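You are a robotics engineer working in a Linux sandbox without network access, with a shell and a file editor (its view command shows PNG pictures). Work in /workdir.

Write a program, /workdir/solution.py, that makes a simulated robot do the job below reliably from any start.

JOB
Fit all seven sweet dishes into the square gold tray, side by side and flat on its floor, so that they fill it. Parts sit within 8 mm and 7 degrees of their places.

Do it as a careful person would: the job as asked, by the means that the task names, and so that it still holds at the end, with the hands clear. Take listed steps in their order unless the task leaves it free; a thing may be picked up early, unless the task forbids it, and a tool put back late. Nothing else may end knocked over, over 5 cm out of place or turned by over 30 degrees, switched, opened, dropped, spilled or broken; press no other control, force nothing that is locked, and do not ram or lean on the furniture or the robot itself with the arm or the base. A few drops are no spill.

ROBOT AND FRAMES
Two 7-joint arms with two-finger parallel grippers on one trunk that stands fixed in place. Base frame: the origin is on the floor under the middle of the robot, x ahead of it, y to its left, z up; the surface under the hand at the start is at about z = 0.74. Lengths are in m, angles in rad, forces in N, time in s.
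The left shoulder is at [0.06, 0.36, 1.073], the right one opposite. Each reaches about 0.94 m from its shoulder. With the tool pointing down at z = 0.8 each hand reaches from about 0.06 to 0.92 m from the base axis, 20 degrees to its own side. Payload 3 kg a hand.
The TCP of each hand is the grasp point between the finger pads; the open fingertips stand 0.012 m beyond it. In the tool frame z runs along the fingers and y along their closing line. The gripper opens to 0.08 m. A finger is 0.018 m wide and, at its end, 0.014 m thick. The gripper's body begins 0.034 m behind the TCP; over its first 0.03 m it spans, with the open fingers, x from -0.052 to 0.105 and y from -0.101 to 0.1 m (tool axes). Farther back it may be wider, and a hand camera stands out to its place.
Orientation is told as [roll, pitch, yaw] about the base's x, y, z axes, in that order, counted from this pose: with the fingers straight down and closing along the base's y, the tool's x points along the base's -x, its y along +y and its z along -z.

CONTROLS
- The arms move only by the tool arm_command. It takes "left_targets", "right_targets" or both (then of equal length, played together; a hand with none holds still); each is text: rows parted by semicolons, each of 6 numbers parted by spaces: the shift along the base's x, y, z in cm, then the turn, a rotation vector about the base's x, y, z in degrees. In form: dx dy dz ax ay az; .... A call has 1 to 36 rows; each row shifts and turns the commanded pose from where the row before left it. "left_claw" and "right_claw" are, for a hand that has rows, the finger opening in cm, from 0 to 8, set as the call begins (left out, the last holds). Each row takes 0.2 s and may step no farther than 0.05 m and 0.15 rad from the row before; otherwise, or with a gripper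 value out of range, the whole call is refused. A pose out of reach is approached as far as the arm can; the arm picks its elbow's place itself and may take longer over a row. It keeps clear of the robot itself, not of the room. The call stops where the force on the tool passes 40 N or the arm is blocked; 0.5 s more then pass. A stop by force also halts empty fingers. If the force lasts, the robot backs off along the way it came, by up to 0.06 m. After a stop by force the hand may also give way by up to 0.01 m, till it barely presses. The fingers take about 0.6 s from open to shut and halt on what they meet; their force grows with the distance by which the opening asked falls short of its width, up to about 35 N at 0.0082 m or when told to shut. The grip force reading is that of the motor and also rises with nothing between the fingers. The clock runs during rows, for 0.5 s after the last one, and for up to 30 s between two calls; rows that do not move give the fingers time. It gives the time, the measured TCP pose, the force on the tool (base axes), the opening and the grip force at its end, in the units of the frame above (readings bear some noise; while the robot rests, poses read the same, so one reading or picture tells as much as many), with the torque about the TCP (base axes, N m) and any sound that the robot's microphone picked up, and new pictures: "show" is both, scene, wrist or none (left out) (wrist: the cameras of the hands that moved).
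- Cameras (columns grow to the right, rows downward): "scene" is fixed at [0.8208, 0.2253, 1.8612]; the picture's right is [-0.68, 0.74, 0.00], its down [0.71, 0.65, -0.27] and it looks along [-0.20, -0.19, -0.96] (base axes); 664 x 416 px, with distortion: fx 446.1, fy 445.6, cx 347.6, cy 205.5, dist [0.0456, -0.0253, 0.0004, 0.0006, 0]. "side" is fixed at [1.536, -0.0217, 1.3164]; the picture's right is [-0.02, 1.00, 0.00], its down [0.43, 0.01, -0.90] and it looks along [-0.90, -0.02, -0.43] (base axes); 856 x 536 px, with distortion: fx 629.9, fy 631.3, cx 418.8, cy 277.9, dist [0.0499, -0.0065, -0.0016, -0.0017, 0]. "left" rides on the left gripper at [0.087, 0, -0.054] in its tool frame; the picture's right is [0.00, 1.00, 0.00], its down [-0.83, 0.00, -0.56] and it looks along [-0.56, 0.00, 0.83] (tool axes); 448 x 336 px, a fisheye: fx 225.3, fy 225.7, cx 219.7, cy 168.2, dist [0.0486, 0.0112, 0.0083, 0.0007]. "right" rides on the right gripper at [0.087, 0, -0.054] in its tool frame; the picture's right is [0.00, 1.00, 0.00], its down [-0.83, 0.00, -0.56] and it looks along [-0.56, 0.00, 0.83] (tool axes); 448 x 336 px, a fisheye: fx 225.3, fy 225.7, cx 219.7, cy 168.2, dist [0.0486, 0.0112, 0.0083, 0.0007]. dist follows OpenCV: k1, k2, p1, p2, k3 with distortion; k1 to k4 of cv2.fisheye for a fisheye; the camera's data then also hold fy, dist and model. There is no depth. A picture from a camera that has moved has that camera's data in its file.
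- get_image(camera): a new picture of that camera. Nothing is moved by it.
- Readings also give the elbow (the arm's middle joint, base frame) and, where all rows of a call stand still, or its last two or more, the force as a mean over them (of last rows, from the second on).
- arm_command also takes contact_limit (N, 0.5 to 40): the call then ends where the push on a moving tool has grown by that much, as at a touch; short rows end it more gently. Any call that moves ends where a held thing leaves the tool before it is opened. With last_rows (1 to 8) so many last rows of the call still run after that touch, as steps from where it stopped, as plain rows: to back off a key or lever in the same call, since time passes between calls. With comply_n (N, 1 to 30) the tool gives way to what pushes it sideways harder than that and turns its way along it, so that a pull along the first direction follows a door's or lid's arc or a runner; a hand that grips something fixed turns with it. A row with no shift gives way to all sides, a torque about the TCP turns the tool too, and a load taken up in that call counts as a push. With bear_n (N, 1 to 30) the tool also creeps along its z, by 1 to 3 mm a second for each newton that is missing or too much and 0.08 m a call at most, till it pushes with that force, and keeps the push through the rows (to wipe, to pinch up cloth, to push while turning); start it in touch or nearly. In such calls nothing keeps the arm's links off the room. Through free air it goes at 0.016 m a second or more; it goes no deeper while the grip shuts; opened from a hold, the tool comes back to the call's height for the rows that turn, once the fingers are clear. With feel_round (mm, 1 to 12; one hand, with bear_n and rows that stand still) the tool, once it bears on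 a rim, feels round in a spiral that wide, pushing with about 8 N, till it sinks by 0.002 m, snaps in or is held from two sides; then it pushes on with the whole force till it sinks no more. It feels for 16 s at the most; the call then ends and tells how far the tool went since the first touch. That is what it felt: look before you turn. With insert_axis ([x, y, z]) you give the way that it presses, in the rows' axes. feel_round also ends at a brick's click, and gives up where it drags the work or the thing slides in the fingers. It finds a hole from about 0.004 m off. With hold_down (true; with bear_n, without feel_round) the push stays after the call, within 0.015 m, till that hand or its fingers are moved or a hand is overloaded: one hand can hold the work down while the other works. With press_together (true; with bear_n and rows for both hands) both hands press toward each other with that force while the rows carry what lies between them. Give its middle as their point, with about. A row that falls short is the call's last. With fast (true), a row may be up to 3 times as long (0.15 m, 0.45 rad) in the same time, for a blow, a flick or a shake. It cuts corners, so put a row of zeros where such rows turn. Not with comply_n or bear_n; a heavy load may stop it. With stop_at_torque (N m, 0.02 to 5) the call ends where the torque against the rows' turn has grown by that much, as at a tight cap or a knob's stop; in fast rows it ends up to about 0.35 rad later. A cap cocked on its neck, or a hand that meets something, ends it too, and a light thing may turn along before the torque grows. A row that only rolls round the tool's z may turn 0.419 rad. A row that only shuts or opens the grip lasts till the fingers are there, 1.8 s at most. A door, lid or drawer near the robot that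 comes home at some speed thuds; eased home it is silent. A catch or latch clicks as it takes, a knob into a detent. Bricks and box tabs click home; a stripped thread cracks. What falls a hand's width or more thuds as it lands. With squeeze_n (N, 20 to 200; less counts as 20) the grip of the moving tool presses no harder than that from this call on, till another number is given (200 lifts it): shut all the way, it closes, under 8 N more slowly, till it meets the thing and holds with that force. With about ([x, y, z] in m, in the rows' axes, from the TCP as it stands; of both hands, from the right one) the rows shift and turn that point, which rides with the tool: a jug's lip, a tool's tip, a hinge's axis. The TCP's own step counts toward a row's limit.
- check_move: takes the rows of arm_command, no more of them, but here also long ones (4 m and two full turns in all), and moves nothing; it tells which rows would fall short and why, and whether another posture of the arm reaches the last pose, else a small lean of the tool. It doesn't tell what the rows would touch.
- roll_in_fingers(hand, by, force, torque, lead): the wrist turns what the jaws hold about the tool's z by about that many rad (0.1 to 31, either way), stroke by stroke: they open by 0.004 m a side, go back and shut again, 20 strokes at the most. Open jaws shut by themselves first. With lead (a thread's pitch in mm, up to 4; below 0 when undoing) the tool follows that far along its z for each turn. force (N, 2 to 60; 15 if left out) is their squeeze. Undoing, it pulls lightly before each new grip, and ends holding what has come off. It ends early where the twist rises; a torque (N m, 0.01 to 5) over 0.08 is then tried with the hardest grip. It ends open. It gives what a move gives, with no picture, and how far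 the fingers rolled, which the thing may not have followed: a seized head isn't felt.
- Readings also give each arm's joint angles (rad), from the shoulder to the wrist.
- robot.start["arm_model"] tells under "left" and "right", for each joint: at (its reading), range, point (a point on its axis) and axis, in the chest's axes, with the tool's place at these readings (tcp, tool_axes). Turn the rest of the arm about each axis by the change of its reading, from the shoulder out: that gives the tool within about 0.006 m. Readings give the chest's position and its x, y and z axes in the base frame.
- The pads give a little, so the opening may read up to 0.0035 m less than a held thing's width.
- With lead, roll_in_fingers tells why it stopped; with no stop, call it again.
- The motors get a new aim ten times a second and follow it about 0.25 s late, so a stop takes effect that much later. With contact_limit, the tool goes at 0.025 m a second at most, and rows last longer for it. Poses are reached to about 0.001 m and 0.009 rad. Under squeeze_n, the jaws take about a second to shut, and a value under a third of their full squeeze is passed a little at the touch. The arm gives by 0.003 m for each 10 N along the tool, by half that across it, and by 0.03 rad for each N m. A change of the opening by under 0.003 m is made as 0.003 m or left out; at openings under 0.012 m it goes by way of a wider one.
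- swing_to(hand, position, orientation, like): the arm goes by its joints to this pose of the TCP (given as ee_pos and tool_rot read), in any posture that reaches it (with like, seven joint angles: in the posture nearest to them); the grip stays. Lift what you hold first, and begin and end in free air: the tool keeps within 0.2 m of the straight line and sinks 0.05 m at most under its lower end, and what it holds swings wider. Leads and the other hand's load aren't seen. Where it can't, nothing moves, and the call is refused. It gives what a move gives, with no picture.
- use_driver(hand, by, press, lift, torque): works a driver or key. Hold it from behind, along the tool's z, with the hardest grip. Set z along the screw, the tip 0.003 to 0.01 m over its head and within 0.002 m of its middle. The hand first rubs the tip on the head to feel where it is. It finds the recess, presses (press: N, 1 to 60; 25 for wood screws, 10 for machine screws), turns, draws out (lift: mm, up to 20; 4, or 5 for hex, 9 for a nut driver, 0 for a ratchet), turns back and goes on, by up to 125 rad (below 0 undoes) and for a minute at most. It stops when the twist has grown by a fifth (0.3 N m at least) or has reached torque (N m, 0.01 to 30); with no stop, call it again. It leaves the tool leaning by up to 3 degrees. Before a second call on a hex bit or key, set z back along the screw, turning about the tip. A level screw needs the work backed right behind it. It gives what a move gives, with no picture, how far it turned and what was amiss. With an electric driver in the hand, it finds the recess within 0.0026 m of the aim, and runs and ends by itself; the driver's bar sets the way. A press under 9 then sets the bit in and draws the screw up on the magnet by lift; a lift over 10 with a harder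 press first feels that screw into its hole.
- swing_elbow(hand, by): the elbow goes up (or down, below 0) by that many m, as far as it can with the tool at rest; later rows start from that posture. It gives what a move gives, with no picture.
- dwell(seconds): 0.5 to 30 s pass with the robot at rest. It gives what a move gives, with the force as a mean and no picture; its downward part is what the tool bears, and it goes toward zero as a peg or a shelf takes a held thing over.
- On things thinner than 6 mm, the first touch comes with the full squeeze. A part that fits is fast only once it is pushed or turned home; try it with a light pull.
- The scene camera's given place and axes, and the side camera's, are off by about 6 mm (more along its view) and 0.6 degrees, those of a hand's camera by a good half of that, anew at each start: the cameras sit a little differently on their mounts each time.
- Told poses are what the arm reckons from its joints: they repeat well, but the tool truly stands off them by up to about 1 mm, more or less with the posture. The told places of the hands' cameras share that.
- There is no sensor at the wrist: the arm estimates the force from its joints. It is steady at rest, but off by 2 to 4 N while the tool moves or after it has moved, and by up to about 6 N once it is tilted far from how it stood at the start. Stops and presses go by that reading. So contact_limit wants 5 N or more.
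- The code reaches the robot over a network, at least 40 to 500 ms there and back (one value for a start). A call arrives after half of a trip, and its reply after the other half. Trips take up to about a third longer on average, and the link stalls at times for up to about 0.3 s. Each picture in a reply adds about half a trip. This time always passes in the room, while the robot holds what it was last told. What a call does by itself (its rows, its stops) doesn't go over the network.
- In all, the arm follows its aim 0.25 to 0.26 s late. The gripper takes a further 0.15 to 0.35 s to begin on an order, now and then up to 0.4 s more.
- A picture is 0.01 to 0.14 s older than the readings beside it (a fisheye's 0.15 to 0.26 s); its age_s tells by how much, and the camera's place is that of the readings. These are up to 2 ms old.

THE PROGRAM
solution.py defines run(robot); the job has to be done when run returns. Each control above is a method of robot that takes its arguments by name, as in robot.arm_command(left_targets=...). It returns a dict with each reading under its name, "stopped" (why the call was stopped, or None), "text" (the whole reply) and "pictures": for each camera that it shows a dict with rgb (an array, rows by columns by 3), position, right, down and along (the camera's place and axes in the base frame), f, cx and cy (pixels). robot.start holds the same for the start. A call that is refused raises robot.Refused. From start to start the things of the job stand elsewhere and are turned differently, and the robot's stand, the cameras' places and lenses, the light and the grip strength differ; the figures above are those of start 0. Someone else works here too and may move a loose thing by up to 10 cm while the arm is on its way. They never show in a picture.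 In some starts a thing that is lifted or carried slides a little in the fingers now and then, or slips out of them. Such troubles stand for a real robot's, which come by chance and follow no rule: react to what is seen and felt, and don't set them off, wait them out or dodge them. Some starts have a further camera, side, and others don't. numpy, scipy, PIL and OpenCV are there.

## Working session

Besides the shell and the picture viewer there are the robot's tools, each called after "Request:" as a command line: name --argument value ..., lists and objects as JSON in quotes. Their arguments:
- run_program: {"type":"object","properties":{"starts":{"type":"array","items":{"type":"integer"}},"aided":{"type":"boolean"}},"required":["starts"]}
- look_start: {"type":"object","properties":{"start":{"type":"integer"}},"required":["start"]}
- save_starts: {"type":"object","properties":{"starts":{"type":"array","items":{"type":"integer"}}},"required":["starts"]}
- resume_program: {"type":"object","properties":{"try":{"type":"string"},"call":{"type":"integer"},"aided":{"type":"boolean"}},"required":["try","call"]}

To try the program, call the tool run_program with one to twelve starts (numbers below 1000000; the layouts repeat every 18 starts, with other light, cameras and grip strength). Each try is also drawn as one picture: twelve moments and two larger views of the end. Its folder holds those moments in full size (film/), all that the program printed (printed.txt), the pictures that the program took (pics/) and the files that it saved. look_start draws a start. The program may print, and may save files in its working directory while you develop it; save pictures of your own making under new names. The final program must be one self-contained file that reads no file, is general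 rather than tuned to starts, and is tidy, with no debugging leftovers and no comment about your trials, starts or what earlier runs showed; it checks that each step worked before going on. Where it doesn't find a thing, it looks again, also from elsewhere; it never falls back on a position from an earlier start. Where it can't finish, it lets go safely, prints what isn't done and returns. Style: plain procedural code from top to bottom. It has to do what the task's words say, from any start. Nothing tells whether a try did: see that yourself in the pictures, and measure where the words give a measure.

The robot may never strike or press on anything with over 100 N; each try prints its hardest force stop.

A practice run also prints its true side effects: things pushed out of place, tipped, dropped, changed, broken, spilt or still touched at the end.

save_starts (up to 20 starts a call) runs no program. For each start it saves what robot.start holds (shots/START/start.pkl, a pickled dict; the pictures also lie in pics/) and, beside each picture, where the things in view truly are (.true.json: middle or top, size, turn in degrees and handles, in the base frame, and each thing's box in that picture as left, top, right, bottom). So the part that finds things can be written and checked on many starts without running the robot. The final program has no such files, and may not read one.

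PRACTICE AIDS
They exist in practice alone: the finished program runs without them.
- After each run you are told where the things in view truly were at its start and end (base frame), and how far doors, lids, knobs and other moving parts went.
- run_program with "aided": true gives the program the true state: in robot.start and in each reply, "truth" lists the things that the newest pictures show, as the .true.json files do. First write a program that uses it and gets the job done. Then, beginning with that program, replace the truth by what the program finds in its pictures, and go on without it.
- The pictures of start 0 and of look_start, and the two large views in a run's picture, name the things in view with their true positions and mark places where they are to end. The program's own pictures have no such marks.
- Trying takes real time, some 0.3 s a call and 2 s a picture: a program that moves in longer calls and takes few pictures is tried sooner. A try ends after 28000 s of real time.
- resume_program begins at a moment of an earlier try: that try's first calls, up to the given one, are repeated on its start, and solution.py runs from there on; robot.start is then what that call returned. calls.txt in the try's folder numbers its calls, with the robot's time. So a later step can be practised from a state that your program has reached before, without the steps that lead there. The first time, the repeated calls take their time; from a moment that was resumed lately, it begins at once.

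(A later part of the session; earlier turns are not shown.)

```bash
cd /workdir; sed -n 420,900p dev/core.py
```

```text
    for dish in [thing] + [other for other in others if other is not thing]:
        if dish['kind'] == 'tray' or np.linalg.norm(dish['pose'][:2, 3] - thing['pose'][:2, 3]) > 0.32:
            continue
        into = inverse(dish['pose'])
        local, local_eye = apply(into, points), apply(into, eye)
        result |= blocked(local, local_eye, SQUARE * (KNOB / 2 + 0.002), KNOB_Z - 0.010, KNOB_Z + 0.010)
        result |= blocked(local, local_eye, SQUARE * 0.005, 0, KNOB_Z)
        if dish is not thing:
            result |= blocked(local, local_eye, inset(OUTLINE[dish['kind']], -0.0005), 0, DISH_HEIGHT + 0.0005)
    return result


def visible_edges(thing, view, others):
    """The points of a thing's edges that should show in a view, with the colour channels that show each."""
    edges, pose, eye = EDGES[thing['kind']], thing['pose'], view['pose'][:3, 3]
    points, fall, role = apply(pose, edges['point']), edges['fall'] @ pose[:3, :3].T, edges['role']
    rays = eye - points
    rise = np.maximum(rays @ pose[:3, 2], 1e-6)
    facing = (rays * fall).sum(1) / rise  # above zero where the wall below the edge is seen
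    slant = np.linalg.norm(rays, axis=1) / rise
    silhouette = (role == OUTER) & (facing < 0.05)
    close_by = np.linalg.norm(rays, axis=1) < 0.19
    use = (np.abs(facing) < 1.5) & (slant < np.where(role == STEM, 1.6, 3)) | silhouette & close_by & (slant < 6)
    use &= ~hidden(points, eye, thing, others)
    for tray in (other for other in others if other['kind'] == 'tray' and thing['kind'] != 'tray'):
        behind = points - rays * ((points[:, 2] - tray['pose'][2, 3] - TRAY_HEIGHT) / rays[:, 2])[:, None]
        use &= ~silhouette | (np.abs(apply(inverse(tray['pose']), behind)[:, :2]).max(1) > TRAY_HALF + 0.004)
    gains = np.tile((1.0, 0, 0, 0), (len(points), 1))
    if thing['kind'] == 'square':  # gold on yellow: hue tells them apart from close by, brightness from afar
        gains[~silhouette] = np.where(close_by[~silhouette, None], (0, 0.4, 1.5, 0), (0, 0.8, 1.5, 0))
        gains[role == STEM] = (0, 0, 0, 1)
        use &= (role != OUTER) | silhouette | close_by
    if thing['kind'] == 'tray':  # seen at a glancing angle, its polished wall mirrors the table
        gains[role == INNER] = (0, 1, 0, 0)
        use &= np.select([role == OUTER, role == BASE], [facing < 0.35, facing > 0.3], np.abs(facing - 0.25) < 0.75)
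    return points[use], fall[use], gains[use], edges['side'][use]


def colour_channels(strips):
    """Measures in which gold exceeds what lies beside it: yellowness, brightness, hue and redness."""
    red, green, blue = np.moveaxis(strips, 2, 0)
    light = np.nanmean(strips, axis=(1, 2))[:, None] + 0.15
    return np.stack([((red + green) / 2 - blue) / light, (red - 0.4 * green) / light,
                     (red - green) / (np.abs(red - blue) + 0.02), (red - 1.3 * green) / light], 2)


def measure_edges(thing, view, others, reach):
    """For each visible edge point: its offset in pixels to the nearest fitting edge, and that one's strength."""
    points, fall, gains, side = visible_edges(thing, view, others)
    if not len(points):
        return None
    pixels = project(view, points)
    slopes = np.stack([(project(view, points + 1e-5 * axis) - pixels) / 1e-5 for axis in np.eye(3)], 2)
    along = np.einsum('nij,nj->ni', slopes, np.cross(thing['pose'][:3, 2], fall))
    along /= np.linalg.norm(along, axis=1, keepdims=True)
    across = along[:, ::-1] * (1, -1)
    across *= np.sign(np.einsum('ni,nij,nj->n', across, slopes, fall))[:, None]
    steps = np.arange(-reach - 1, reach + 1.1, 0.5)
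    strip = sample(view['image'], pixels[:, None, None] + steps[:, None, None] * across[:, None, None]
                   + np.arange(-2, 3)[:, None] * along[:, None, None], cv2.INTER_CUBIC).mean(2)
    seen = np.isfinite(strip[:, len(steps) // 2 - 4:len(steps) // 2 + 5]).all((1, 2))
    if not seen.any():
        return None
    strip, rows = strip[seen], np.arange(seen.sum())
    profile = colour_channels(strip) * gains[seen, None]
    drop = np.nan_to_num(profile[:, :-2] - profile[:, 2:]).max(2)
    before, middle, after = drop[:, :-2], drop[:, 1:-1], drop[:, 2:]
    peaks = np.where((middle >= before) & (middle > after), middle.clip(0), 0)
    k = (np.sqrt(peaks) * np.exp(-0.5 * (steps[2:-2] / reach) ** 2)).argmax(1)
    bend = np.minimum(before - 2 * middle + after, -1e-9)[rows, k]
    offset = steps[2:-2][k] + (0.25 * (before - after)[rows, k] / bend).clip(-0.5, 0.5)
    return {'point': points[seen], 'offset': offset, 'strength': peaks[rows, k], 'side': side[seen],
            'gradient': np.einsum('ni,nij->nj', across, slopes)[seen], 'pixel': pixels[seen], 'across': across[seen]}


def motion_slopes(edges, frame):
    """How each edge's offset changes as its point shifts along, and turns about, a frame's axes."""
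    gradient, axes = edges['gradient'], frame[:3, :3]
    return np.hstack([gradient @ axes, np.cross(edges['point'] - frame[:3, 3], gradient) @ axes])


def fit(job, things, views, play, reaches, others, frame=None, calibrate=False):
    """Move things by about `play` till their rims lie on the edges: each in its own axes, or as one in a frame's.

    To calibrate, the cameras may move too: on their mounts, and in each view by what the arm misjudges.
    """
    starts = [thing['pose'] for thing in things]
    frames = starts if frame is None else [frame]
    plays = [play] * len(frames) + ([MOUNT_PLAY] * len(HANDS) + [ARM_PLAY] * len(views) if calibrate else [])
    sigma, state = np.ravel(plays), np.zeros((len(plays), 6))
    mounts, strays = np.split(state[len(frames):], [len(HANDS)])
    if calibrate:
        mounts[:] = [job['mount'][hand] for hand in HANDS]
    for reach in reaches:
        normal, pull = np.diag(sigma ** -2.0), -state.ravel() / sigma ** 2
        for (i, thing), (j, view) in itertools.product(enumerate(things), enumerate(views)):
            edges, blocks = measure_edges(thing, view, others, reach), [i % len(frames)]
            if edges is None:
                continue
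            slopes = motion_slopes(edges, frames[blocks[0]] @ pose_at(state[blocks[0], :3]))
            if calibrate:
                slopes = np.hstack([slopes] + 2 * [-motion_slopes(edges, view['pose'])])
                blocks += [len(frames) + HANDS.index(view['camera']), len(frames) + len(HANDS) + j]
            index = (6 * np.array(blocks)[:, None] + np.arange(6)).ravel()
            weight = (edges['strength'] / 0.05).clip(0, 1) ** 2 / (1 + (4 * edges['offset'] / reach) ** 2)
            normal[np.ix_(index, index)] += slopes.T @ (slopes * weight[:, None])
            pull[index] += slopes.T @ (weight * edges['offset'])
        state += np.linalg.solve(normal, pull).reshape(-1, 6)
        for thing, start, (base, change) in zip(things, starts, itertools.cycle(zip(frames, state))):
            thing['pose'] = base @ pose_at(change[:3], change[3:]) @ inverse(base) @ start
        job['mount'].update(zip(HANDS, mounts))
        for view, stray in zip(views, strays):
            view['pose'] = view['told'] @ pose_at(*np.split(job['mount'][view['camera']] + stray, 2))


def support(thing, views, others):
    """How well the pictures bear a pose out, from 0 to 1, and on how many edge points that rests."""
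    sides, hits = [np.zeros(0)], [np.zeros(0, bool)]
    for view in views:
        edges = measure_edges(thing, view, others, 4)
        if edges is not None:
            leeway = 1 + 0.0003 * np.linalg.norm(edges['gradient'], axis=1)
            sides.append(edges['side'])
            hits.append((np.abs(edges['offset']) < leeway) & (edges['strength'] > 0.015))
    sides, hits = np.concatenate(sides), np.concatenate(hits)
    if len(hits) < 20:
        return 0.0, len(hits)
    shares = [(hits[sides == side].sum() + 5 * hits.mean()) / ((sides == side).sum() + 5) for side in set(sides)]
    return float((hits.mean() + min(shares)) / 2), len(hits)


FIXED = 1e-6
SLIDING = np.array([0.01, 0.01, FIXED, FIXED, FIXED, 0.1])  # flat on what it stands on
RESTING = np.array([0.0006, 0.0006, FIXED, FIXED, FIXED, 0.008])
FREE = np.array([0.01, 0.01, 0.01, 0.2, 0.2, 0.1])
IN_FINGERS = np.array([0.002, 0.0003, 0.002, 0.008, 0.025, 0.008])
MOUNT_PLAY = np.repeat((0.005, 0.01), 3)
ARM_PLAY = np.repeat((0.0005, 0.001), 3)
WIDE, NARROW = (10, 10, 7, 5, 3, 2, 2), (4, 3, 2, 2)
SURE = 0.6


def best_fit(job, kind, poses, views, play, reaches, others, frame=None, least_points=0):
    """Fit a thing from each of these poses; gives the result that the views bear out best."""
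    things = [{'kind': kind, 'pose': pose} for pose in poses]
    for thing in things:
        fit(job, [thing], views, play, reaches, others, frame)
        thing['support'], thing['points'] = support(thing, views, others)
    return max((thing for thing in things if thing['points'] >= least_points),
               key=lambda thing: thing['support'], default={'support': 0, 'points': 0})


# ---------------------------------------------------------------- moving

def tool_pose(job, hand):
    pose = np.eye(4)
    pose[:3, :3] = Rotation.from_euler('xyz', job['reading'][hand + '_tool_rot']).as_matrix()
    pose[:3, 3] = job['reading'][hand + '_ee_pos']
    return pose @ DOWN


def tool_down(position, yaw=0.0, pitch=0.0):
    return flat_pose(*position, yaw) @ pose_at(turn=(0, pitch, 0)) @ DOWN


def bearing(hand, pose):
    """The direction from the shoulder to a pose."""
    away = pose[:3, 3] - SHOULDER[hand]
    return np.arctan2(away[1], away[0])


def spin(hand, pose):
    """About how far the tool is turned from where the last joint's mid-range would put it."""
    return wrap(yaw_of(pose) - bearing(hand, pose) - SIDE[hand] * SPIN_MIDDLE)


def stretch(hand, pose):
    """The distance from the shoulder to the wrist at a pose of the tool."""
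    away = apply(pose, np.array([0, 0, -WRIST_BACK])) - SHOULDER[hand]
    along = away @ pose[:3, 2]
    return np.hypot(along, np.sqrt(away @ away - along ** 2) - WRIST_ASIDE)


def posture(job, hand, goal):
    """Joint angles for a pose of the tool, with the elbow up and a little inward, away from the room's walls."""
    start = job['robot'].start
    model = start['arm_model'][hand]
    tool = pose_at(model['tcp'], Rotation.from_matrix(np.transpose(model['tool_axes'])).as_rotvec())

    def errors(angles):
        pose = pose_at(start['chest position'])
        for change, point, axis in zip(angles - model['at'], np.array(model['point']), np.array(model['axis'])):
            pose = pose @ pose_at(point, axis * change) @ pose_at(-point)
        error = inverse(goal) @ pose @ tool
        return [*error[:3, 3], *turn_of(error), 0.01 * (angles[2] + 0.25 * np.tanh(3 * angles[1]))]

    low, high = np.transpose(model['range']) + [[0.05], [-0.05]]
    guess = [-SIDE[hand] * bearing(hand, goal), 0.3, 0, 2, 0, 0.9, SPIN_MIDDLE + SIDE[hand] * spin(hand, goal)]
    return least_squares(errors, np.clip(guess, low + 0.01, high - 0.01), bounds=(low, high)).x


def rows_between(hand, start, goal, step, turn_step):
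    """Rows along the straight line, turning the way round that the last joint allows, and the pose they end at.

    The robot takes rows in hundredths, so each row makes up for the rounding of those before it.
    """
    twist = spin(hand, goal) + bearing(hand, goal) - spin(hand, start) - bearing(hand, start)
    lean = turn_of(flat_pose(0, 0, 0, -twist) @ goal @ inverse(start))
    shift = goal[:3, 3] - start[:3, 3]
    count = int(max(np.linalg.norm(shift) / step, (abs(twist) + np.linalg.norm(lean)) / turn_step)) + 1
    rows, pose = [], start
    for part in np.arange(1, count + 1) / count:
        turn = turn_of(flat_pose(0, 0, 0, twist * part) @ pose_at(turn=lean * part) @ start @ inverse(pose))
        row = np.round([*(100 * (start[:3, 3] + shift * part - pose[:3, 3])), *np.degrees(turn)], 2)
        pose = pose_at(pose[:3, 3] + row[:3] / 100, turn_of(pose_at(turn=np.radians(row[3:])) @ pose))
        rows.append(' '.join(f'{value:.2f}' for value in row))
    return rows, pose


def can_follow(job, hand, poses):
    """Whether the arm can go through these poses from where it stands."""
    poses = [job['aim'][hand]] + poses
    rows = [row for a, b in zip(poses, poses[1:]) for row in rows_between(hand, a, b, 0.3, 1.0)[0]]
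    try:
        return 'fall short' not in job['robot'].check_move(**{hand + '_targets': ';'.join(rows)})['text']
    except job['robot'].Refused:
        return False


STILL = '0 0 0 0 0 0'


def play_rows(job, hand, rows, **options):
    """Tells whether the rows ran to their end; if not, the robot goes on from where the tool stands."""
    for first in range(0, len(rows), 36):
        job['reading'] = job['robot'].arm_command(**{hand + '_targets': ';'.join(rows[first:first + 36])}, **options)
        if job['reading']['stopped'] or 'out of reach' in job['reading']['text']:
            job['aim'][hand] = tool_pose(job, hand)
            return False
    return True


def move(job, hand, goal, step=0.04, **options):
    """Go straight to a pose and come to rest; tells whether the tool got there."""
    rows, aim = rows_between(hand, job['aim'][hand], goal, step, 0.14)
    if not play_rows(job, hand, rows + [STILL] * 2, **options):
        return False
    error = inverse(aim) @ tool_pose(job, hand)
    job['aim'][hand] = aim @ pose_at(error[:3, 3] / 4, turn_of(error) / 4)  # wears off what a stop left over
    return np.linalg.norm(error[:3, 3]) < 0.004 and np.linalg.norm(turn_of(error)) < 0.04


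def creep(job, hand, goal, step=0.002):
    """Go slowly to a pose, and stop at a touch."""
    return move(job, hand, goal, step, contact_limit=8)


def set_fingers(job, hand, opening_cm):
    play_rows(job, hand, [STILL], **{hand + '_claw': opening_cm})


def holds_knob(job, hand):
    return KNOB - 0.004 < job['reading'][hand + '_width'] < KNOB * ROOT2 + 0.001


def travel_height(job):
    return job['table'] + CARRY + KNOB_Z + 0.03


def rise(job, hand, height):
    pose = job['aim'][hand]
    return pose[2, 3] > height - 0.005 or move(job, hand, at_level(pose, height))


def swing(job, hand, goal):
    """Take an empty hand to a pose by the joints, so that the elbow ends where it should."""
    angles = Rotation.from_matrix((goal @ DOWN)[:3, :3]).as_euler('xyz')
    try:
        job['reading'] = job['robot'].swing_to(hand=hand, position=goal[:3, 3].tolist(), orientation=angles.tolist(),
                                               like=posture(job, hand, goal).tolist())
    except job['robot'].Refused:
        return move(job, hand, goal)
    there = not job['reading']['stopped'] and apart(tool_pose(job, hand), goal)[0] < 0.004
    job['aim'][hand] = goal if there else tool_pose(job, hand)
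    return there


def parking_pose(job, hand):
    return tool_down((0.41, job['middle'] + 0.42 * SIDE[hand], TABLE_Z + 0.22))


def park(job, hand):
    if apart(job['aim'][hand], parking_pose(job, hand))[0] > 0.01:
        rise(job, hand, travel_height(job))
        swing(job, hand, parking_pose(job, hand))


def travel(job, hand, goal):
    """Take a hand to a pose, above all things on the way, with the other hand out of the way."""
    park(job, OTHER_HAND[hand])
    above = at_level(goal, max(goal[2, 3], travel_height(job)))
    return (rise(job, hand, travel_height(job)) and (move if job['held'] else swing)(job, hand, above)
            and move(job, hand, goal))


# ---------------------------------------------------------------- surveying

TABLE_HALF = (0.38, 0.68)


def table_plane(job, height):
    return pose_at((0.6, 0.04, job['table'] + height))


def family(dish):
    return dish['kind'].replace('back-', '')


def others_than(job, thing):
    """The other things whose places are known."""
    return [other for other in [job['tray']] + job['dishes'] if other is not thing and not other['lost']]


def near_views(thing, views):
    return [view for view in views if np.linalg.norm(view['pose'][:2, 3] - thing['pose'][:2, 3]) < 0.36]


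def clearance(thing, others):
    """The least distance, seen from above, between a thing and any of the others."""
    foot = footprint(thing['kind'], thing['pose'])
    return min((gap_between(foot, footprint(other['kind'], other['pose'])) for other in others), default=1.0)


def sweep(job, yaw):
    """Views of the whole table from both hands."""
    views = []
    for hand in HANDS:
        for x, y, z, pitch in SURVEY[hand]:
            travel(job, hand, tool_down((x, y, z), yaw, pitch))
            views.append(look(job, hand))
    return views


def circle_tray(job):
    """Views of the tray with each hand turned various ways; they tell how the cameras sit on the hands."""
    views = []
    for hand in HANDS[::-1]:
        middle = job['tray']['pose'][:3, 3]
        for yaw, height, pitch in ((-1.3, 0.19, 0.15), (0.0, 0.15, 0.3), (1.3, 0.19, 0.15)):
            travel(job, hand, tool_down(middle + (0, 0, height), bearing(hand, job['tray']['pose']) + yaw, pitch))
            views.append(look(job, hand))
    return views


def find_dishes(job, views):
    """The dishes that stand on the table, the surest first, no more of a kind than the set has."""
    found = [dish for dish in find_outlines(views, list(CORNERS), table_plane(job, DISH_HEIGHT), TABLE_HALF, 4)
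             if dish['likeness'] > 0.3 and clearance(dish, [job['tray']]) > -0.004]
    for dish in found:
        nearby = near_views(dish, views)
        dish.update(best_fit(job, dish['kind'], [dish['pose']], nearby, SLIDING, NARROW * 2, [job['tray']]))
    wanted, dishes = list(SET), []
    for dish in sorted(found, key=lambda dish: -dish['support'] - dish['likeness']):
        if dish['support'] > 0.5 and family(dish) in wanted and clearance(dish, dishes) > -0.004:
            wanted.remove(family(dish))
            dishes.append({**dish, 'lost': False, 'seated': False, 'stuck': False, 'tries': 0, 'failed': []})
    return dishes


def find_obstacles(job, views):
    """Places where every view shows something other than the table at the height of the gripper's body."""
    points = plane_points(table_plane(job, 0.09), (0.5, 0.8), 0.01)
    golds = np.array([sample(goldness(view['image']), project(view, points)) for view in views])
    solid = np.isfinite(golds).any(0) & (np.nan_to_num(golds, nan=1).min(0) > 0.12)
    solid = cv2.morphologyEx(solid.astype(np.uint8), cv2.MORPH_CLOSE, np.ones((3, 3), np.uint8))
    solid = cv2.morphologyEx(solid, cv2.MORPH_OPEN, np.ones((7, 7), np.uint8))
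    places = points[solid > cv2.erode(solid, np.ones((3, 3), np.uint8))][:, :2]
    return places[distance_outside(places, footprint('tray', job['tray']['pose'])) > 0.04]


def survey(job, yaw):
    """Find the tray, the seven dishes and what stands in the way; tells whether all were found."""
    job.update(table=TABLE_Z, mount={hand: np.zeros(6) for hand in HANDS}, dishes=[])
    views = sweep(job, yaw)
    tray = find_outlines(views, ['tray'], table_plane(job, TRAY_HEIGHT), TABLE_HALF, 1)[0]
    if tray['likeness'] < 0.4:
        return False
    job['tray'] = tray = {**tray, 'lost': False}
    job['middle'] = np.clip(tray['pose'][1, 3], -0.1, 0.12)
    views += circle_tray(job)
    play = np.array([0.01, 0.01, 0.001, FIXED, FIXED, 0.1])
    fit(job, [tray], near_views(tray, views), play, (14, 14) + WIDE, [], calibrate=True)
    job['table'] = tray['pose'][2, 3]
    views = [aim_view(job, view) for view in views]
    job['dishes'] = find_dishes(job, views)
    things = [tray] + job['dishes']
    fit(job, things, views, play * (1, 1, 0.2, 1, 1, 1), NARROW, things, calibrate=True)
    job['table'] = tray['pose'][2, 3]
    job['obstacles'] = find_obstacles(job, views + [look(job, 'scene')])
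    feet = np.vstack([footprint(thing['kind'], thing['pose']) for thing in things])
    job['area'] = feet.min(0), feet.max(0)
    return len(job['dishes']) == len(SLOTS) and support(tray, near_views(tray, views), things)[0] > 0.75


# ---------------------------------------------------------------- keeping track

def confirm(job, thing, views, play, reaches):
    """Measure a thing anew from its last pose: True if it is there, False if not, None if the views can't tell."""
    others = others_than(job, thing)
    should_show = support(thing, views, others)[1] >= 40
    best = best_fit(job, thing['kind'], [thing['pose']], views, play, reaches, others)
    if should_show and best['support'] < 0.85:  # a rim has several edges, and the fit may have taken the wrong one
        poses = [best['pose'] @ pose_at((x, y, 0)) for x, y in itertools.product((-0.0025, 0, 0.0025), repeat=2)]
        beside = best_fit(job, thing['kind'], poses, views, play, NARROW[1:], others)
        best = beside if beside['support'] > best['support'] + 0.1 else best
    if best['support'] > SURE:
        thing['pose'] = best['pose']
        return True
    return False if should_show and best['support'] < 0.4 else None


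def lose(thing):
    thing.update(lost=True, seated=False)


def shift_tray(job, pose):
    """Take a new pose for the tray; the dishes in it go along."""
    for dish in job['dishes']:
        if dish['seated']:
            dish['pose'] = pose @ inverse(job['tray']['pose']) @ dish['pose']
    job['tray']['pose'] = pose


def fit_tray(job, pose, views, play, reaches):
    """Fit the tray and the dishes in it as one piece, from a pose; with the support for the whole and for each dish."""
    things = [job['tray']] + [dish for dish in job['dishes'] if dish['seated']]
    group = [{**thing, 'pose': pose @ inverse(job['tray']['pose']) @ thing['pose']} for thing in things]
    around = group + [dish for dish in job['dishes'] if not dish['seated'] and not dish['lost']]
    fit(job, group, views, play, reaches, around, pose)
    scores, counts = np.transpose([support(thing, views, around) for thing in group])
    return {'pose': group[0]['pose'], 'support': scores @ counts / max(counts.sum(), 1), 'points': counts.sum(),
            'dishes': list(zip(things, scores))[1:]}


def watch_tray(job, views):
    """Measure the tray and the dishes in it anew; tells whether none of them is missed."""
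    seen = fit_tray(job, job['tray']['pose'], views, RESTING, NARROW)
    if seen['points'] >= 40 and seen['support'] < 0.4:
        print('The tray is no longer seen where it was.')
        lose(job['tray'])
        return False
    if seen['support'] > SURE:
        shift_tray(job, seen['pose'])
    doubted = [dish for dish, score in seen['dishes'] if score < 0.8]
    missed = [dish for dish in doubted if confirm(job, dish, views, RESTING, NARROW) is False]
    for dish in missed:
        print(f"The {dish['kind']} dish is no longer seen in its place in the tray.")
        lose(dish)
    return not missed


def ground_at(job, place):
    """The height of the table at a place, or of the tray's floor."""
    in_tray = np.abs(apply(inverse(job['tray']['pose']), place)[:2]).max() < TRAY_HALF
    return job['table'] + TRAY_FLOOR * in_tray


def levelled(job, pose):
    """The pose that a dish comes to if it settles flat on what lies below it."""
    return flat_pose(*pose[:2, 3], ground_at(job, pose[:3, 3]), yaw_of(pose))


def stands(job, dish):
    """Whether a dish's whole underside is down on the table or the tray's floor."""
    low, high = underside(dish['kind'], dish['pose']) - ground_at(job, dish['pose'][:3, 3])
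    return low < 0.004 and high < 0.007 and high - low < 0.01


def is_in_slot(job, dish):
    error = inverse(job['tray']['pose'] @ dish['slot']) @ dish['pose']
    return (stands(job, dish) and np.linalg.norm(apply(error, np.array([0, 0, DISH_HEIGHT]))[:2]) < 0.006
```

```bash
cd /workdir; sed -n 900,1410p dev/core.py
```

```text
    return (stands(job, dish) and np.linalg.norm(apply(error, np.array([0, 0, DISH_HEIGHT]))[:2]) < 0.006
            and abs(wrap(yaw_of(error), 2 * np.pi / SYMMETRY[dish['kind']])) < 0.07)


def views_of(job, place, height, turns, back=0.0):
    """Views of a place, turned by these angles from straight outward: from the hand at work, else the nearer.

    With `back`, the hand stands that far off and sees the place more from the side.
    """
    held = job['held']
    hand = held['hand'] if held else min(HANDS, key=lambda hand: np.linalg.norm(SHOULDER[hand][:2] - place[:2]))
    views = []
    for yaw in bearing(hand, pose_at(place)) + SIDE[hand] * np.array(turns):
        away = place[:2] - back * np.array([np.cos(yaw), np.sin(yaw)]) - SHOULDER[hand][:2]
        spot = SHOULDER[hand][:2] + away * np.clip(np.linalg.norm(away), 0.36, 0.74) / np.linalg.norm(away)
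        spot[1] = np.clip(spot[1], job['area'][0][1] + 0.1 + back / 2, job['area'][1][1])
        travel(job, hand, tool_down((*spot, job['table'] + height), yaw, 0.15 - 4 * back))
        views.append(look(job, hand))
        if held:
            body = np.vstack([at_height(1.1 * FOOT[held['kind']], z) for z in (0, DISH_HEIGHT)])
            blank_out(views[-1], apply(held['grip'], body))
    return views


def refind_tray(job, views, place):
    """Look for the tray in views of the area round a place."""
    poses = [job['tray']['pose']]
    for found in find_outlines(views, ['tray'], pose_at((*place[:2], job['table'] + TRAY_HEIGHT)), (0.3, 0.3), 3):
        turn = yaw_of(inverse(poses[0]) @ found['pose'])
        poses.append(found['pose'] @ flat_pose(0, 0, 0, wrap(turn, np.pi / 2) - turn))
    fits = [fit_tray(job, pose, views, SLIDING, reaches) for pose in poses for reaches in (NARROW, WIDE)]
    best = max(fits, key=lambda seen: seen['support'] * (seen['points'] >= 200))
    if best['support'] < SURE or best['points'] < 200:
        return False
    shift_tray(job, best['pose'])
    job['tray']['lost'] = False
    return True


def refind_dish(job, dish, views, place, tumbled):
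    """Look for a dish in views of the area round a place: standing flat or, if asked, lying any way."""
    kind, others = dish['kind'], others_than(job, dish)
    dishes = [other for other in others if other is not job['tray']]
    found = [{**dish, 'pose': pose} for pose in (levelled(job, dish['pose']), job['tray']['pose'] @ dish['slot'])]
    for level in (job['table'], job['table'] + TRAY_FLOOR):
        found += find_outlines(views, [kind], pose_at((*place[:2], level + DISH_HEIGHT)), (0.22, 0.22), 4)
    poses = [thing['pose'] for thing in found if stands(job, thing) and clearance(thing, dishes) > -0.006]
    best = best_fit(job, kind, poses, views, SLIDING, WIDE, others, least_points=80)
    poses = [best['pose']] if best['points'] else []
    if tumbled and best['support'] < 0.9:
        poses += tumbled_poses(views, kind, others, (*place[:2], job['table']))
    tilted = best_fit(job, kind, poses, views, FREE, NARROW * 2, others, least_points=120)
    if (tilted['support'] > max(best['support'], 0.7) and not stands(job, tilted)
            and -0.004 < underside(kind, tilted['pose'])[0] - job['table'] < 0.04
            and all(apart(tilted['pose'], other['pose'])[0] > 0.02 for other in dishes)):
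        print(f"The {kind} dish is seen leaning or lying on something.")
        best = tilted
    if best['support'] < SURE:
        return False
    dish.update(pose=best['pose'], lost=False)
    dish['seated'] = is_in_slot(job, dish)
    return True


def stray_spot(job, thing, views, place):
    """The patch of colour on the table near a place that no other thing accounts for; if there is none, that place."""
    points = plane_points(pose_at((*place[:2], job['table'] + 0.012)), (0.28, 0.28), 0.005)
    colours = np.array([sample(view['image'], project(view, points)) for view in views])
    colourfulness = np.ptp(colours, axis=-1) / (colours.max(-1) + 0.1)
    coloured = np.isfinite(colourfulness).any(0) & (np.nan_to_num(colourfulness, nan=1).min(0) > 0.12)
    for other in others_than(job, thing):
        outside = distance_outside(points[..., :2].reshape(-1, 2), footprint(other['kind'], other['pose']))
        coloured &= outside.reshape(coloured.shape) > 0.015
    score = cv2.blur(np.float32(coloured), (7, 7)) - 2 * cv2.blur(np.float32(coloured), (41, 41))
    score -= 15 * ((points[..., :2] - place[:2]) ** 2).sum(-1)
    return points.reshape(-1, 3)[score.argmax()] if score.max() > 0.1 else place


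def search(job, thing):
    """Look for a lost thing from above its last place, from all round it, then everywhere; tells if it is found."""
    def refind(views, place, tumbled=True):
        if thing is job['tray']:
            return refind_tray(job, views, place)
        return refind_dish(job, thing, views, place, tumbled)

    place = thing['pose'][:3, 3]
    views = views_of(job, place, 0.21, (-0.7, 0.7))
    if refind(views, place):
        return True
    if job['held']:
        return refind(views_of(job, place, 0.21, (-1.4, 0, 1.4)), place)
    for back, shift in ((0.08, 0.0), (0.11, 0.2), (0.11, -0.2)):
        spot = place if shift < 0 else stray_spot(job, thing, views, place)
        views = views_of(job, spot, 0.18, np.linspace(-3.2, 1.65, 7) + shift, back)
        if refind(views, spot):
            return True
    views = sweep(job, 0.2)
    return any(refind(views, (x, y), False) for x in (0.42, 0.6, 0.78) for y in (-0.4, -0.18, 0.04, 0.26, 0.48))


# ---------------------------------------------------------------- planning

def slot_poses(job, quarter_turns):
    """The seven slots in the tray's frame: mirrored to suit the slanted dish, and turned."""
    mirror = -1 if any(dish['kind'] == 'back-slanted' for dish in job['dishes']) else 1
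    spread = 1 + (TRAY_HALF - TRAY_WALL - 2 * UNIT) / (2 * UNIT) / 2
    return [(kind, flat_pose(0, 0, 0, quarter_turns * np.pi / 2)
             @ flat_pose(mirror * x * UNIT * spread, y * UNIT * spread, TRAY_FLOOR, mirror * np.radians(yaw)))
            for kind, x, y, yaw in SLOTS]


def grasp_pose(quarter_turns, pitch=0.0, roll=0.0):
    """The tool's pose in a dish's frame, with the pads on two faces of the knob."""
    return tool_down((0, 0, KNOB_Z), quarter_turns * np.pi / 2, pitch) @ pose_at(turn=(roll, 0, 0))


def pose_cost(job, hand, tool, knobs):
    """How ill a pose of the tool suits an arm; from 100 on it is out of reach or would touch something."""
    lengths = [stretch(hand, pose) for pose in (tool, raised(tool, CARRY))]
    if max(lengths) > ARM_LENGTH - 0.003 or abs(spin(hand, tool)) > SPIN_RANGE - 0.15:
        return 100.0
    wrist = apply(tool, np.array([0, 0, -WRIST_BACK]))
    if np.linalg.norm([tool[:2, 3], wrist[:2]] - parking_pose(job, OTHER_HAND[hand])[:2, 3], axis=1).min() < 0.28:
        return 100.0
    cost = 2 * max(0, 1 - (ARM_LENGTH - max(lengths)) / 0.025) + 0.3 * max(lengths)
    cost += 3 * max(0, abs(spin(hand, tool)) - 1.9) ** 2 + 0.05 * spin(hand, tool) ** 2
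    points = apply(tool, HAND_POINTS)
    if len(job['obstacles']):
        clear = np.linalg.norm(points[:, None, :2] - job['obstacles'], axis=2).min()
        cost += 10 * max(0, 1 - clear / 0.04) ** 2 + 100 * (clear < 0.012)
    for top in knobs:
        cost += 100 * ((np.linalg.norm(points[:, :2] - top[:2], axis=1) < 0.03) & (points[:, 2] < top[2] + 0.003)).any()
    beyond = np.abs(points[:, 1] - job['middle']).max() - 0.5  # room that no view has shown to be free
    return cost + 40 * max(0, beyond)


def knob_tops(poses):
    return [apply(pose, np.array([0, 0, KNOB_Z + KNOB / 2])) for pose in poses]


PITCHES = (0, -7, 7, -13, 13, 19, 25)  # of the hand on a knob, in degrees
BLIND_PITCHES = (-19, -25)  # the camera sees the rim edge-on, too badly to set the dish in the tray


def grasp_options(job, dish, goals, neighbours, pitches=PITCHES):
    """Ways to take a dish to one of the goals, the best first."""
    around = knob_tops([other['pose'] for other in job['dishes'] if other is not dish])
    ahead = knob_tops(neighbours)
    options = []
    for hand, quarter, pitch in itertools.product(HANDS, range(4), np.radians(pitches)):
        taking, roll = min((pose_cost(job, hand, dish['pose'] @ grasp_pose(quarter, pitch, roll), around)
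                            + 50 * abs(roll), roll) for roll in np.radians([0, -3, 3, -6, 6, -9, 9]))
        if taking >= 100:
            continue
        for goal, turn in itertools.product(goals, range(SYMMETRY[dish['kind']])):
            goal = goal @ flat_pose(0, 0, 0, 2 * np.pi * turn / SYMMETRY[dish['kind']])
            cost = taking + pose_cost(job, hand, goal @ grasp_pose(quarter, pitch), ahead) + 10 * abs(pitch)
            cost += 8 * dish['failed'].count((hand, quarter))
            cost += 2 * ((dish['kind'], quarter) == ('small', 1))  # the camera would see little of it but its long side
            if cost < 100:
                options.append({'cost': cost, 'hand': hand, 'quarter': quarter, 'goal': goal,
                                'grasp': grasp_pose(quarter, pitch, roll), 'hold': grasp_pose(quarter, pitch)})
    return sorted(options, key=lambda option: option['cost'])


def headroom(job, tool, dish, rims):
    """How clear the open hand stays, coming straight down to a pose: of the table, other knobs and these rims."""
    points = np.vstack([apply(thing['pose'], EDGES[thing['kind']]['point']) for thing in rims]
                       + knob_tops([other['pose'] for other in job['dishes'] if other is not dish]))
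    local = np.vstack([apply(inverse(raised(tool, by)), points) for by in np.arange(0, 0.1, 0.01)])[:, None]
    corners = np.array([corner for box in HAND_BOXES for corner in itertools.product(*box.T)])
    return min(np.maximum(HAND_BOXES[:, 0] - local, local - HAND_BOXES[:, 1]).max(2).min(),
               apply(tool, corners)[:, 2].min() - ground_at(job, tool[:3, 3]))


def righting_options(job, dish):
    """Ways to take a dish that leans or lies on its side, by two faces or two edges of its knob, the best first."""
    options = []
    for quarter, pitch, back in itertools.product(np.arange(0, 4, 0.5), np.radians(range(-60, 81, 5)), (0.003, 0.007)):
        grasp = grasp_pose(quarter, pitch) @ pose_at((0, 0, -back))
        tool = dish['pose'] @ grasp
        lean = tilt_of(tool @ DOWN)
        room = headroom(job, tool, dish, [job['tray']] + job['dishes']) if lean < 0.7 else 0
        for hand in HANDS:
            cost = pose_cost(job, hand, tool, []) + 5 * lean ** 2 + 3 * (pitch - 0.2) ** 2 + 600 * back
            cost += 3 * (quarter % 1) + 8 * dish['failed'].count((hand, quarter)) + 5 * max(0, 1 - room / 0.01)
            if room > 0.002 and cost < 100:
                options.append({'cost': cost, 'hand': hand, 'quarter': quarter, 'grasp': grasp, 'hold': grasp})
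    return sorted(options, key=lambda option: option['cost'])


def choose_slots(job):
    """Give each dish its slot, in that turn of the pattern which suits the arms best."""
    dishes = sorted(job['dishes'], key=lambda dish: SET.index(family(dish)))
    plans = []
    for quarter_turns in range(4):
        slots = slot_poses(job, quarter_turns)
        places = [job['tray']['pose'] @ pose for _, pose in slots]
        costs = {}
        for (i, dish), (j, (kind, _)) in itertools.product(enumerate(dishes), enumerate(slots)):
            if family(dish) == kind:
                options = grasp_options(job, dish, [places[j]], places[:j] + places[j + 1:])
                costs[i, j] = options[0]['cost'] if options else 30
                costs[i, j] += 2 * apart(dish['pose'], places[j])[0]
        for order in itertools.permutations(range(len(slots))):
            if all(pair in costs for pair in enumerate(order)):
                plans.append((sum(costs[pair] for pair in enumerate(order)), [slots[j][1] for j in order]))
    for dish, slot in zip(dishes, min(plans, key=lambda plan: plan[0])[1]):
        dish['slot'] = slot
    job['dishes'] = dishes


def best_place(job, dish):
    """The pose in the tray that leaves most room round this dish and those to come, and the gap round it."""
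    into_tray = inverse(job['tray']['pose'])
    fixed = [footprint(other['kind'], into_tray @ other['pose']) for other in job['dishes']
             if other['seated'] and other is not dish]
    loose = [dish] + [other for other in job['dishes'] if not other['seated'] and other is not dish]

    def poses(shifts):
        return [pose_at((x / 1000, y / 1000, 0)) @ other['slot'] @ flat_pose(0, 0, 0, yaw / 60)
                for other, (x, y, yaw) in zip(loose, shifts.reshape(-1, 3))]

    def gaps(foot, neighbours):
        return np.concatenate([TRAY_HALF - TRAY_WALL - np.abs(foot).ravel()]
                              + [distance_outside(foot, other) for other in neighbours]
                              + [distance_outside(other, foot) for other in neighbours])

    def crowding(shifts):
        feet = [footprint(other['kind'], pose) for other, pose in zip(loose, poses(shifts))]
        all_gaps = np.concatenate([gaps(foot, fixed + feet[:i]) for i, foot in enumerate(feet)])
        return np.log(np.exp(-all_gaps / 0.0006).sum()) + 0.002 * shifts @ shifts

    pose = poses(minimize(crowding, np.zeros(3 * len(loose)), options={'maxiter': 15, 'eps': 1e-3}).x)[0]
    return pose, gaps(footprint(dish['kind'], pose), fixed).min()


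def free_places(job, dish):
    """Poses on the table with room all round for a dish, the nearest to the arms' middle first."""
    low, high = job['area']
    others = others_than(job, dish)
    spots = itertools.product(np.arange(low[0], high[0], 0.04), np.arange(low[1], high[1], 0.04))
    for x, y in sorted(spots, key=lambda spot: np.hypot(spot[0] - 0.56, (spot[1] - job['middle']) / 2)):
        for yaw in np.arange(8) * np.pi / 4:
            place = {'kind': dish['kind'], 'pose': flat_pose(x, y, job['table'], yaw)}
            foot = footprint(dish['kind'], place['pose'])
            if ((foot > low).all() and (foot < high).all() and clearance(place, others) > 0.015
                    and (distance_outside(job['obstacles'], foot) > 0.03).all()):
                yield place['pose']


# ---------------------------------------------------------------- handling a dish

def carry_height(job, dish, goal):
    """The height for a dish's origin on its way: more where it hangs tilted or would pass close to an obstacle."""
    way = np.linspace(dish['pose'][:2, 3], goal[:2, 3], 30)
    radius = np.linalg.norm(FOOT[dish['kind']], axis=1).max()
    close = len(job['obstacles']) and np.linalg.norm(way[:, None] - job['obstacles'], axis=2).min() < radius + 0.02
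    return job['table'] + (0.125 if close else CARRY) + radius * np.sin(min(tilt_of(dish['pose']), np.pi / 2))


def choose_grasp(job, dish, options):
    """The best of these ways to take a dish, and bring it to its goal, that the arm says it can follow."""
    for option in options[:12]:
        height = carry_height(job, dish, option.get('goal', dish['pose'])) + KNOB_Z
        taking = dish['pose'] @ option['grasp']
        way = [at_level(taking, height), taking, at_level(taking, height)]
        if 'goal' in option:
            way += [at_level(option['goal'] @ option['hold'], height), option['goal'] @ option['hold']]
        park(job, OTHER_HAND[option['hand']])
        if can_follow(job, option['hand'], way):
            return option
    return None


def pick(job, dish, option):
    """Take a dish by its knob, after a last look at it; tells whether it is in the fingers."""
    hand, grasp, flat = option['hand'], option['grasp'], stands(job, dish)
    dish['failed'].append((hand, option['quarter']))
    if not travel(job, hand, raised(dish['pose'] @ grasp, 0.032)):
        return False
    seen = confirm(job, dish, [look(job, hand)], *((SLIDING, WIDE) if flat else (FREE / 10, NARROW)))
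    if seen is False or flat and not seen:
        print(f"The {dish['kind']} dish is {'not clearly' if seen is None else 'no longer'} seen where it was.")
        if seen is False:
            dish['failed'].clear()
        lose(dish)
        return False
    above = raised(dish['pose'] @ grasp, 0.032)
    if apart(above, job['aim'][hand])[0] > 0.003 and not move(job, hand, above):
        return False
    if not creep(job, hand, dish['pose'] @ grasp, 0.003):
        lose(dish)
        return False
    error = inverse(tool_pose(job, hand)) @ dish['pose'] @ grasp
    set_fingers(job, hand, 0)
    if not holds_knob(job, hand):
        lose(dish)
        return False
    # The pads centre the knob and square it up; only what lies in their plane is left of the error.
    error = pose_at(error[:3, 3] * (1, 0, 1), turn_of(error) * (0, 1, 0))
    dish.update(hand=hand, grip=error @ inverse(option['hold']), seated=False, failed=[])
    job['held'] = dish
    return True


def still_held(job, dish):
    """Tells whether a dish is still in the fingers, and keeps its pose up to date."""
    if job['held'] is dish:
        dish['pose'] = tool_pose(job, dish['hand']) @ dish['grip']
        if not holds_knob(job, dish['hand']):
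            print(f"The {dish['kind']} dish slipped out of the fingers.")
            job['held'] = None
            lose(dish)
    return job['held'] is dish


def carry(job, dish, goal):
    """Lift the held dish and take it above a pose; tells whether it got there."""
    hand, height = dish['hand'], carry_height(job, dish, goal)
    there = (rise(job, hand, height + KNOB_Z) and holds_knob(job, hand)
             and move(job, hand, at_level(goal, height) @ inverse(dish['grip'])))
    return still_held(job, dish) and there


def measure_grip(job, dish, view):
    """See how the held dish sits in the fingers. Only a clearly better fit counts as a large slide or swing."""
    tool, others = view['tool'], others_than(job, dish)
    best = best_fit(job, dish['kind'], [tool @ dish['grip']], [view], IN_FINGERS, NARROW, others, tool)
    if best['points'] < 30:
        return
    for doubt, slide, swings in ((0.85, 0.0015, [0]), (0.7, 0.006, np.radians(range(-24, 25, 8)))):
        if best['support'] < doubt:
            poses = [tool @ pose_at((x, 0, z), (0, swing, 0)) @ dish['grip']
                     for x, z, swing in itertools.product((-slide, 0, slide), (-slide, 0, slide), swings)]
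            slid = best_fit(job, dish['kind'], poses, [view], IN_FINGERS, WIDE, others, tool, least_points=30)
            best = slid if slid['support'] > max(best['support'] + 0.1, 0.8) else best
    if best['support'] > SURE:
        dish.update(pose=best['pose'], grip=inverse(tool) @ best['pose'])


def lower(job, dish, goal, step):
    """Line the held dish up over a pose and creep down to it; tells whether it got there untouched."""
    hand, target = dish['hand'], goal @ inverse(dish['grip'])
    above = at_level(target, max(job['aim'][hand][2, 3], target[2, 3]))
    there = move(job, hand, above, 0.01) and creep(job, hand, target, step)
    return still_held(job, dish) and there


def look_while_lowering(job, dish):
    """Measure the held dish, the tray and the dishes in it; tells whether all are accounted for."""
    view = look(job, dish['hand'])
    if not still_held(job, dish):
        return False
    measure_grip(job, dish, view)
    return watch_tray(job, [view])


def set_in_tray(job, dish, turn):
    """Bring the held dish down on the tray's floor in steps, with a look after each; tells whether it got there."""
    def goal(height):
        return raised(job['tray']['pose'] @ best_place(job, dish)[0] @ turn, height)

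    for _ in range(4):
        if (carry(job, dish, job['tray']['pose'] @ dish['slot'] @ turn) and look_while_lowering(job, dish)
                and lower(job, dish, goal(DISH_HEIGHT + 0.007), 0.004) and look_while_lowering(job, dish)):
            lower(job, dish, goal(-0.0003), 0.002)
            if still_held(job, dish):
                measure_grip(job, dish, look(job, dish['hand']))
                if stands(job, dish):
                    return True
        if not still_held(job, dish) or any(other['lost'] for other in job['dishes']):
            return False
        if job['tray']['lost'] and not search(job, job['tray']):
            return False
    return False


def leaning(dish, place):
    """The pose in which to let the held dish go on a place: flat, or on one edge if the hand would lie too low."""
    tool = place @ inverse(dish['grip'])
    pitch = np.arctan2(tool[2, 0], -tool[2, 2])
    pose = pose_at(place[:3, 3], tool[:3, 1] * (np.clip(pitch, -0.5, 0.8) - pitch)) @ pose_at(turn=turn_of(place))
    return raised(pose, place[2, 3] - underside(dish['kind'], pose)[0])


def put_down(job, dish):
    """Set the held dish on a free part of the table or, failing that, on what lies below it."""
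    hand, tried = dish['hand'], []
    for place in itertools.islice(free_places(job, dish), 200):
        if len(tried) == 4 or not still_held(job, dish):
            break
        tool = leaning(dish, place) @ inverse(dish['grip'])
        if (all(apart(place, other)[0] > 0.07 for other in tried) and pose_cost(job, hand, tool, []) < 3
                and headroom(job, tool, dish, others_than(job, dish)) > 0.005
                and can_follow(job, hand, [raised(tool, CARRY), tool])):
            tried.append(place)
            if carry(job, dish, leaning(dish, place)):
                measure_grip(job, dish, look(job, hand))
                lower(job, dish, raised(leaning(dish, place), -0.0003), 0.003)
                if still_held(job, dish) and underside(dish['kind'], dish['pose'])[0] < job['table'] + 0.006:
                    return
    if still_held(job, dish):
        lower(job, dish, leaning(dish, levelled(job, dish['pose'])), 0.002)


def let_go(job, dish):
    """Open the fingers, rise and see how the dish stands."""
    hand = dish['hand']
    job['held'] = None
    set_fingers(job, hand, OPENING_CM)
    rise(job, hand, job['aim'][hand][2, 3] + 0.06)
    if not dish['lost']:
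        dish['pose'] = levelled(job, dish['pose'])
        view = look(job, hand)
        if confirm(job, dish, [view], SLIDING, NARROW):
            dish['seated'] = is_in_slot(job, dish)
        else:
            lose(dish)
        watch_tray(job, [view])


def bring(job, dish):
    """One attempt to take a dish to its slot. If it is tilted, or the arms can't, it goes to a free place first."""
    slot = job['tray']['pose'] @ dish['slot']
    seated = [other['pose'] for other in job['dishes'] if other['seated']]
    if stands(job, dish):
        direct = choose_grasp(job, dish, grasp_options(job, dish, [slot], seated))
        places = [] if direct else list(itertools.islice(free_places(job, dish), 32))
        option = direct or choose_grasp(job, dish, grasp_options(job, dish, places, seated, PITCHES + BLIND_PITCHES))
    else:
        direct, option = None, choose_grasp(job, dish, righting_options(job, dish))
    dish['stuck'] = option is None
    if dish['stuck']:
        return
    if not pick(job, dish, option):
        set_fingers(job, option['hand'], OPENING_CM)
    else:
        if not (direct and set_in_tray(job, dish, inverse(slot) @ option['goal'])):
            put_down(job, dish)
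        let_go(job, dish)


# ---------------------------------------------------------------- the job

def next_dish(job):
    """The dish to move next: one astray in the tray, a tilted one, one that crowds the next, or else the next."""
    waiting = [dish for dish in job['dishes'] if not dish['seated']]
    if not waiting:
        return None
    dish = min(waiting, key=lambda dish: (clearance(dish, [job['tray']]) > 0, dish['stuck'], stands(job, dish)))
    seated = [other for other in job['dishes'] if other['seated'] and other['tries'] < 4]
    if seated and stands(job, dish) and clearance(dish, [job['tray']]) > 0 and best_place(job, dish)[1] < 0.001:
        return max(seated, key=lambda other: apart(other['pose'], job['tray']['pose'] @ other['slot'])[0])
    return dish


def inspect(job):
    """Look at the tray from three sides, and see that each dish in it lies level on the floor and in its slot."""
    views = views_of(job, job['tray']['pose'][:3, 3], 0.19, (-1.2, 0, 1.2))
    if not watch_tray(job, views):
        return False
    seated = [dish for dish in job['dishes'] if dish['seated']]
    for dish in seated:
        seen = best_fit(job, dish['kind'], [dish['pose']], views, FREE, NARROW, others_than(job, dish))
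        if seen['support'] < SURE or not is_in_slot(job, {**dish, **seen}):
            print(f"The {dish['kind']} dish is not seen flat in its slot.")
            lose(dish)
    return all(dish['seated'] for dish in seated)


def fill_tray(job):
    """Work till all dishes are seen in their slots; gives None then, else what kept the job from being finished."""
    inspections = 0
    while inspections < 5:
        for thing in [job['tray']] + job['dishes']:
            if thing['lost'] and not search(job, thing):
                return 'the tray is not found' if thing is job['tray'] else f"the {thing['kind']} dish is not found"
        dish = next_dish(job)
        if dish is None:
            inspections += 1
            if inspect(job):
                return None
        elif dish['tries'] < 8:
            dish['tries'] += 1
            bring(job, dish)
        else:
            return f"the {dish['kind']} dish could not be {'reached' if dish['stuck'] else 'put in its slot'}"
    return 'not all dishes are seen flat in their slots'


def run(robot):
    job = {'robot': robot, 'reading': robot.start, 'table': TABLE_Z, 'middle': 0.09, 'dishes': [], 'held': None}
    job['aim'] = {hand: tool_pose(job, hand) for hand in HANDS}
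    for hand in HANDS:
        set_fingers(job, hand, OPENING_CM)
    if not any(survey(job, yaw) for yaw in (0.0, 0.45, -0.45)):
        report = 'Not done: the tray and the seven dishes were not all found, so nothing was moved.'
    else:
        choose_slots(job)
        hindrance = fill_tray(job)
        left_out = ', '.join(dish['kind'] for dish in job['dishes'] if not dish['seated'])
        report = (f'Not done: {hindrance}. Dishes not in their places: {left_out}.' if hindrance
                  else 'Done: all seven dishes lie flat in the tray, side by side.')
    for hand in HANDS:
        park(job, hand)
    print(report)
```

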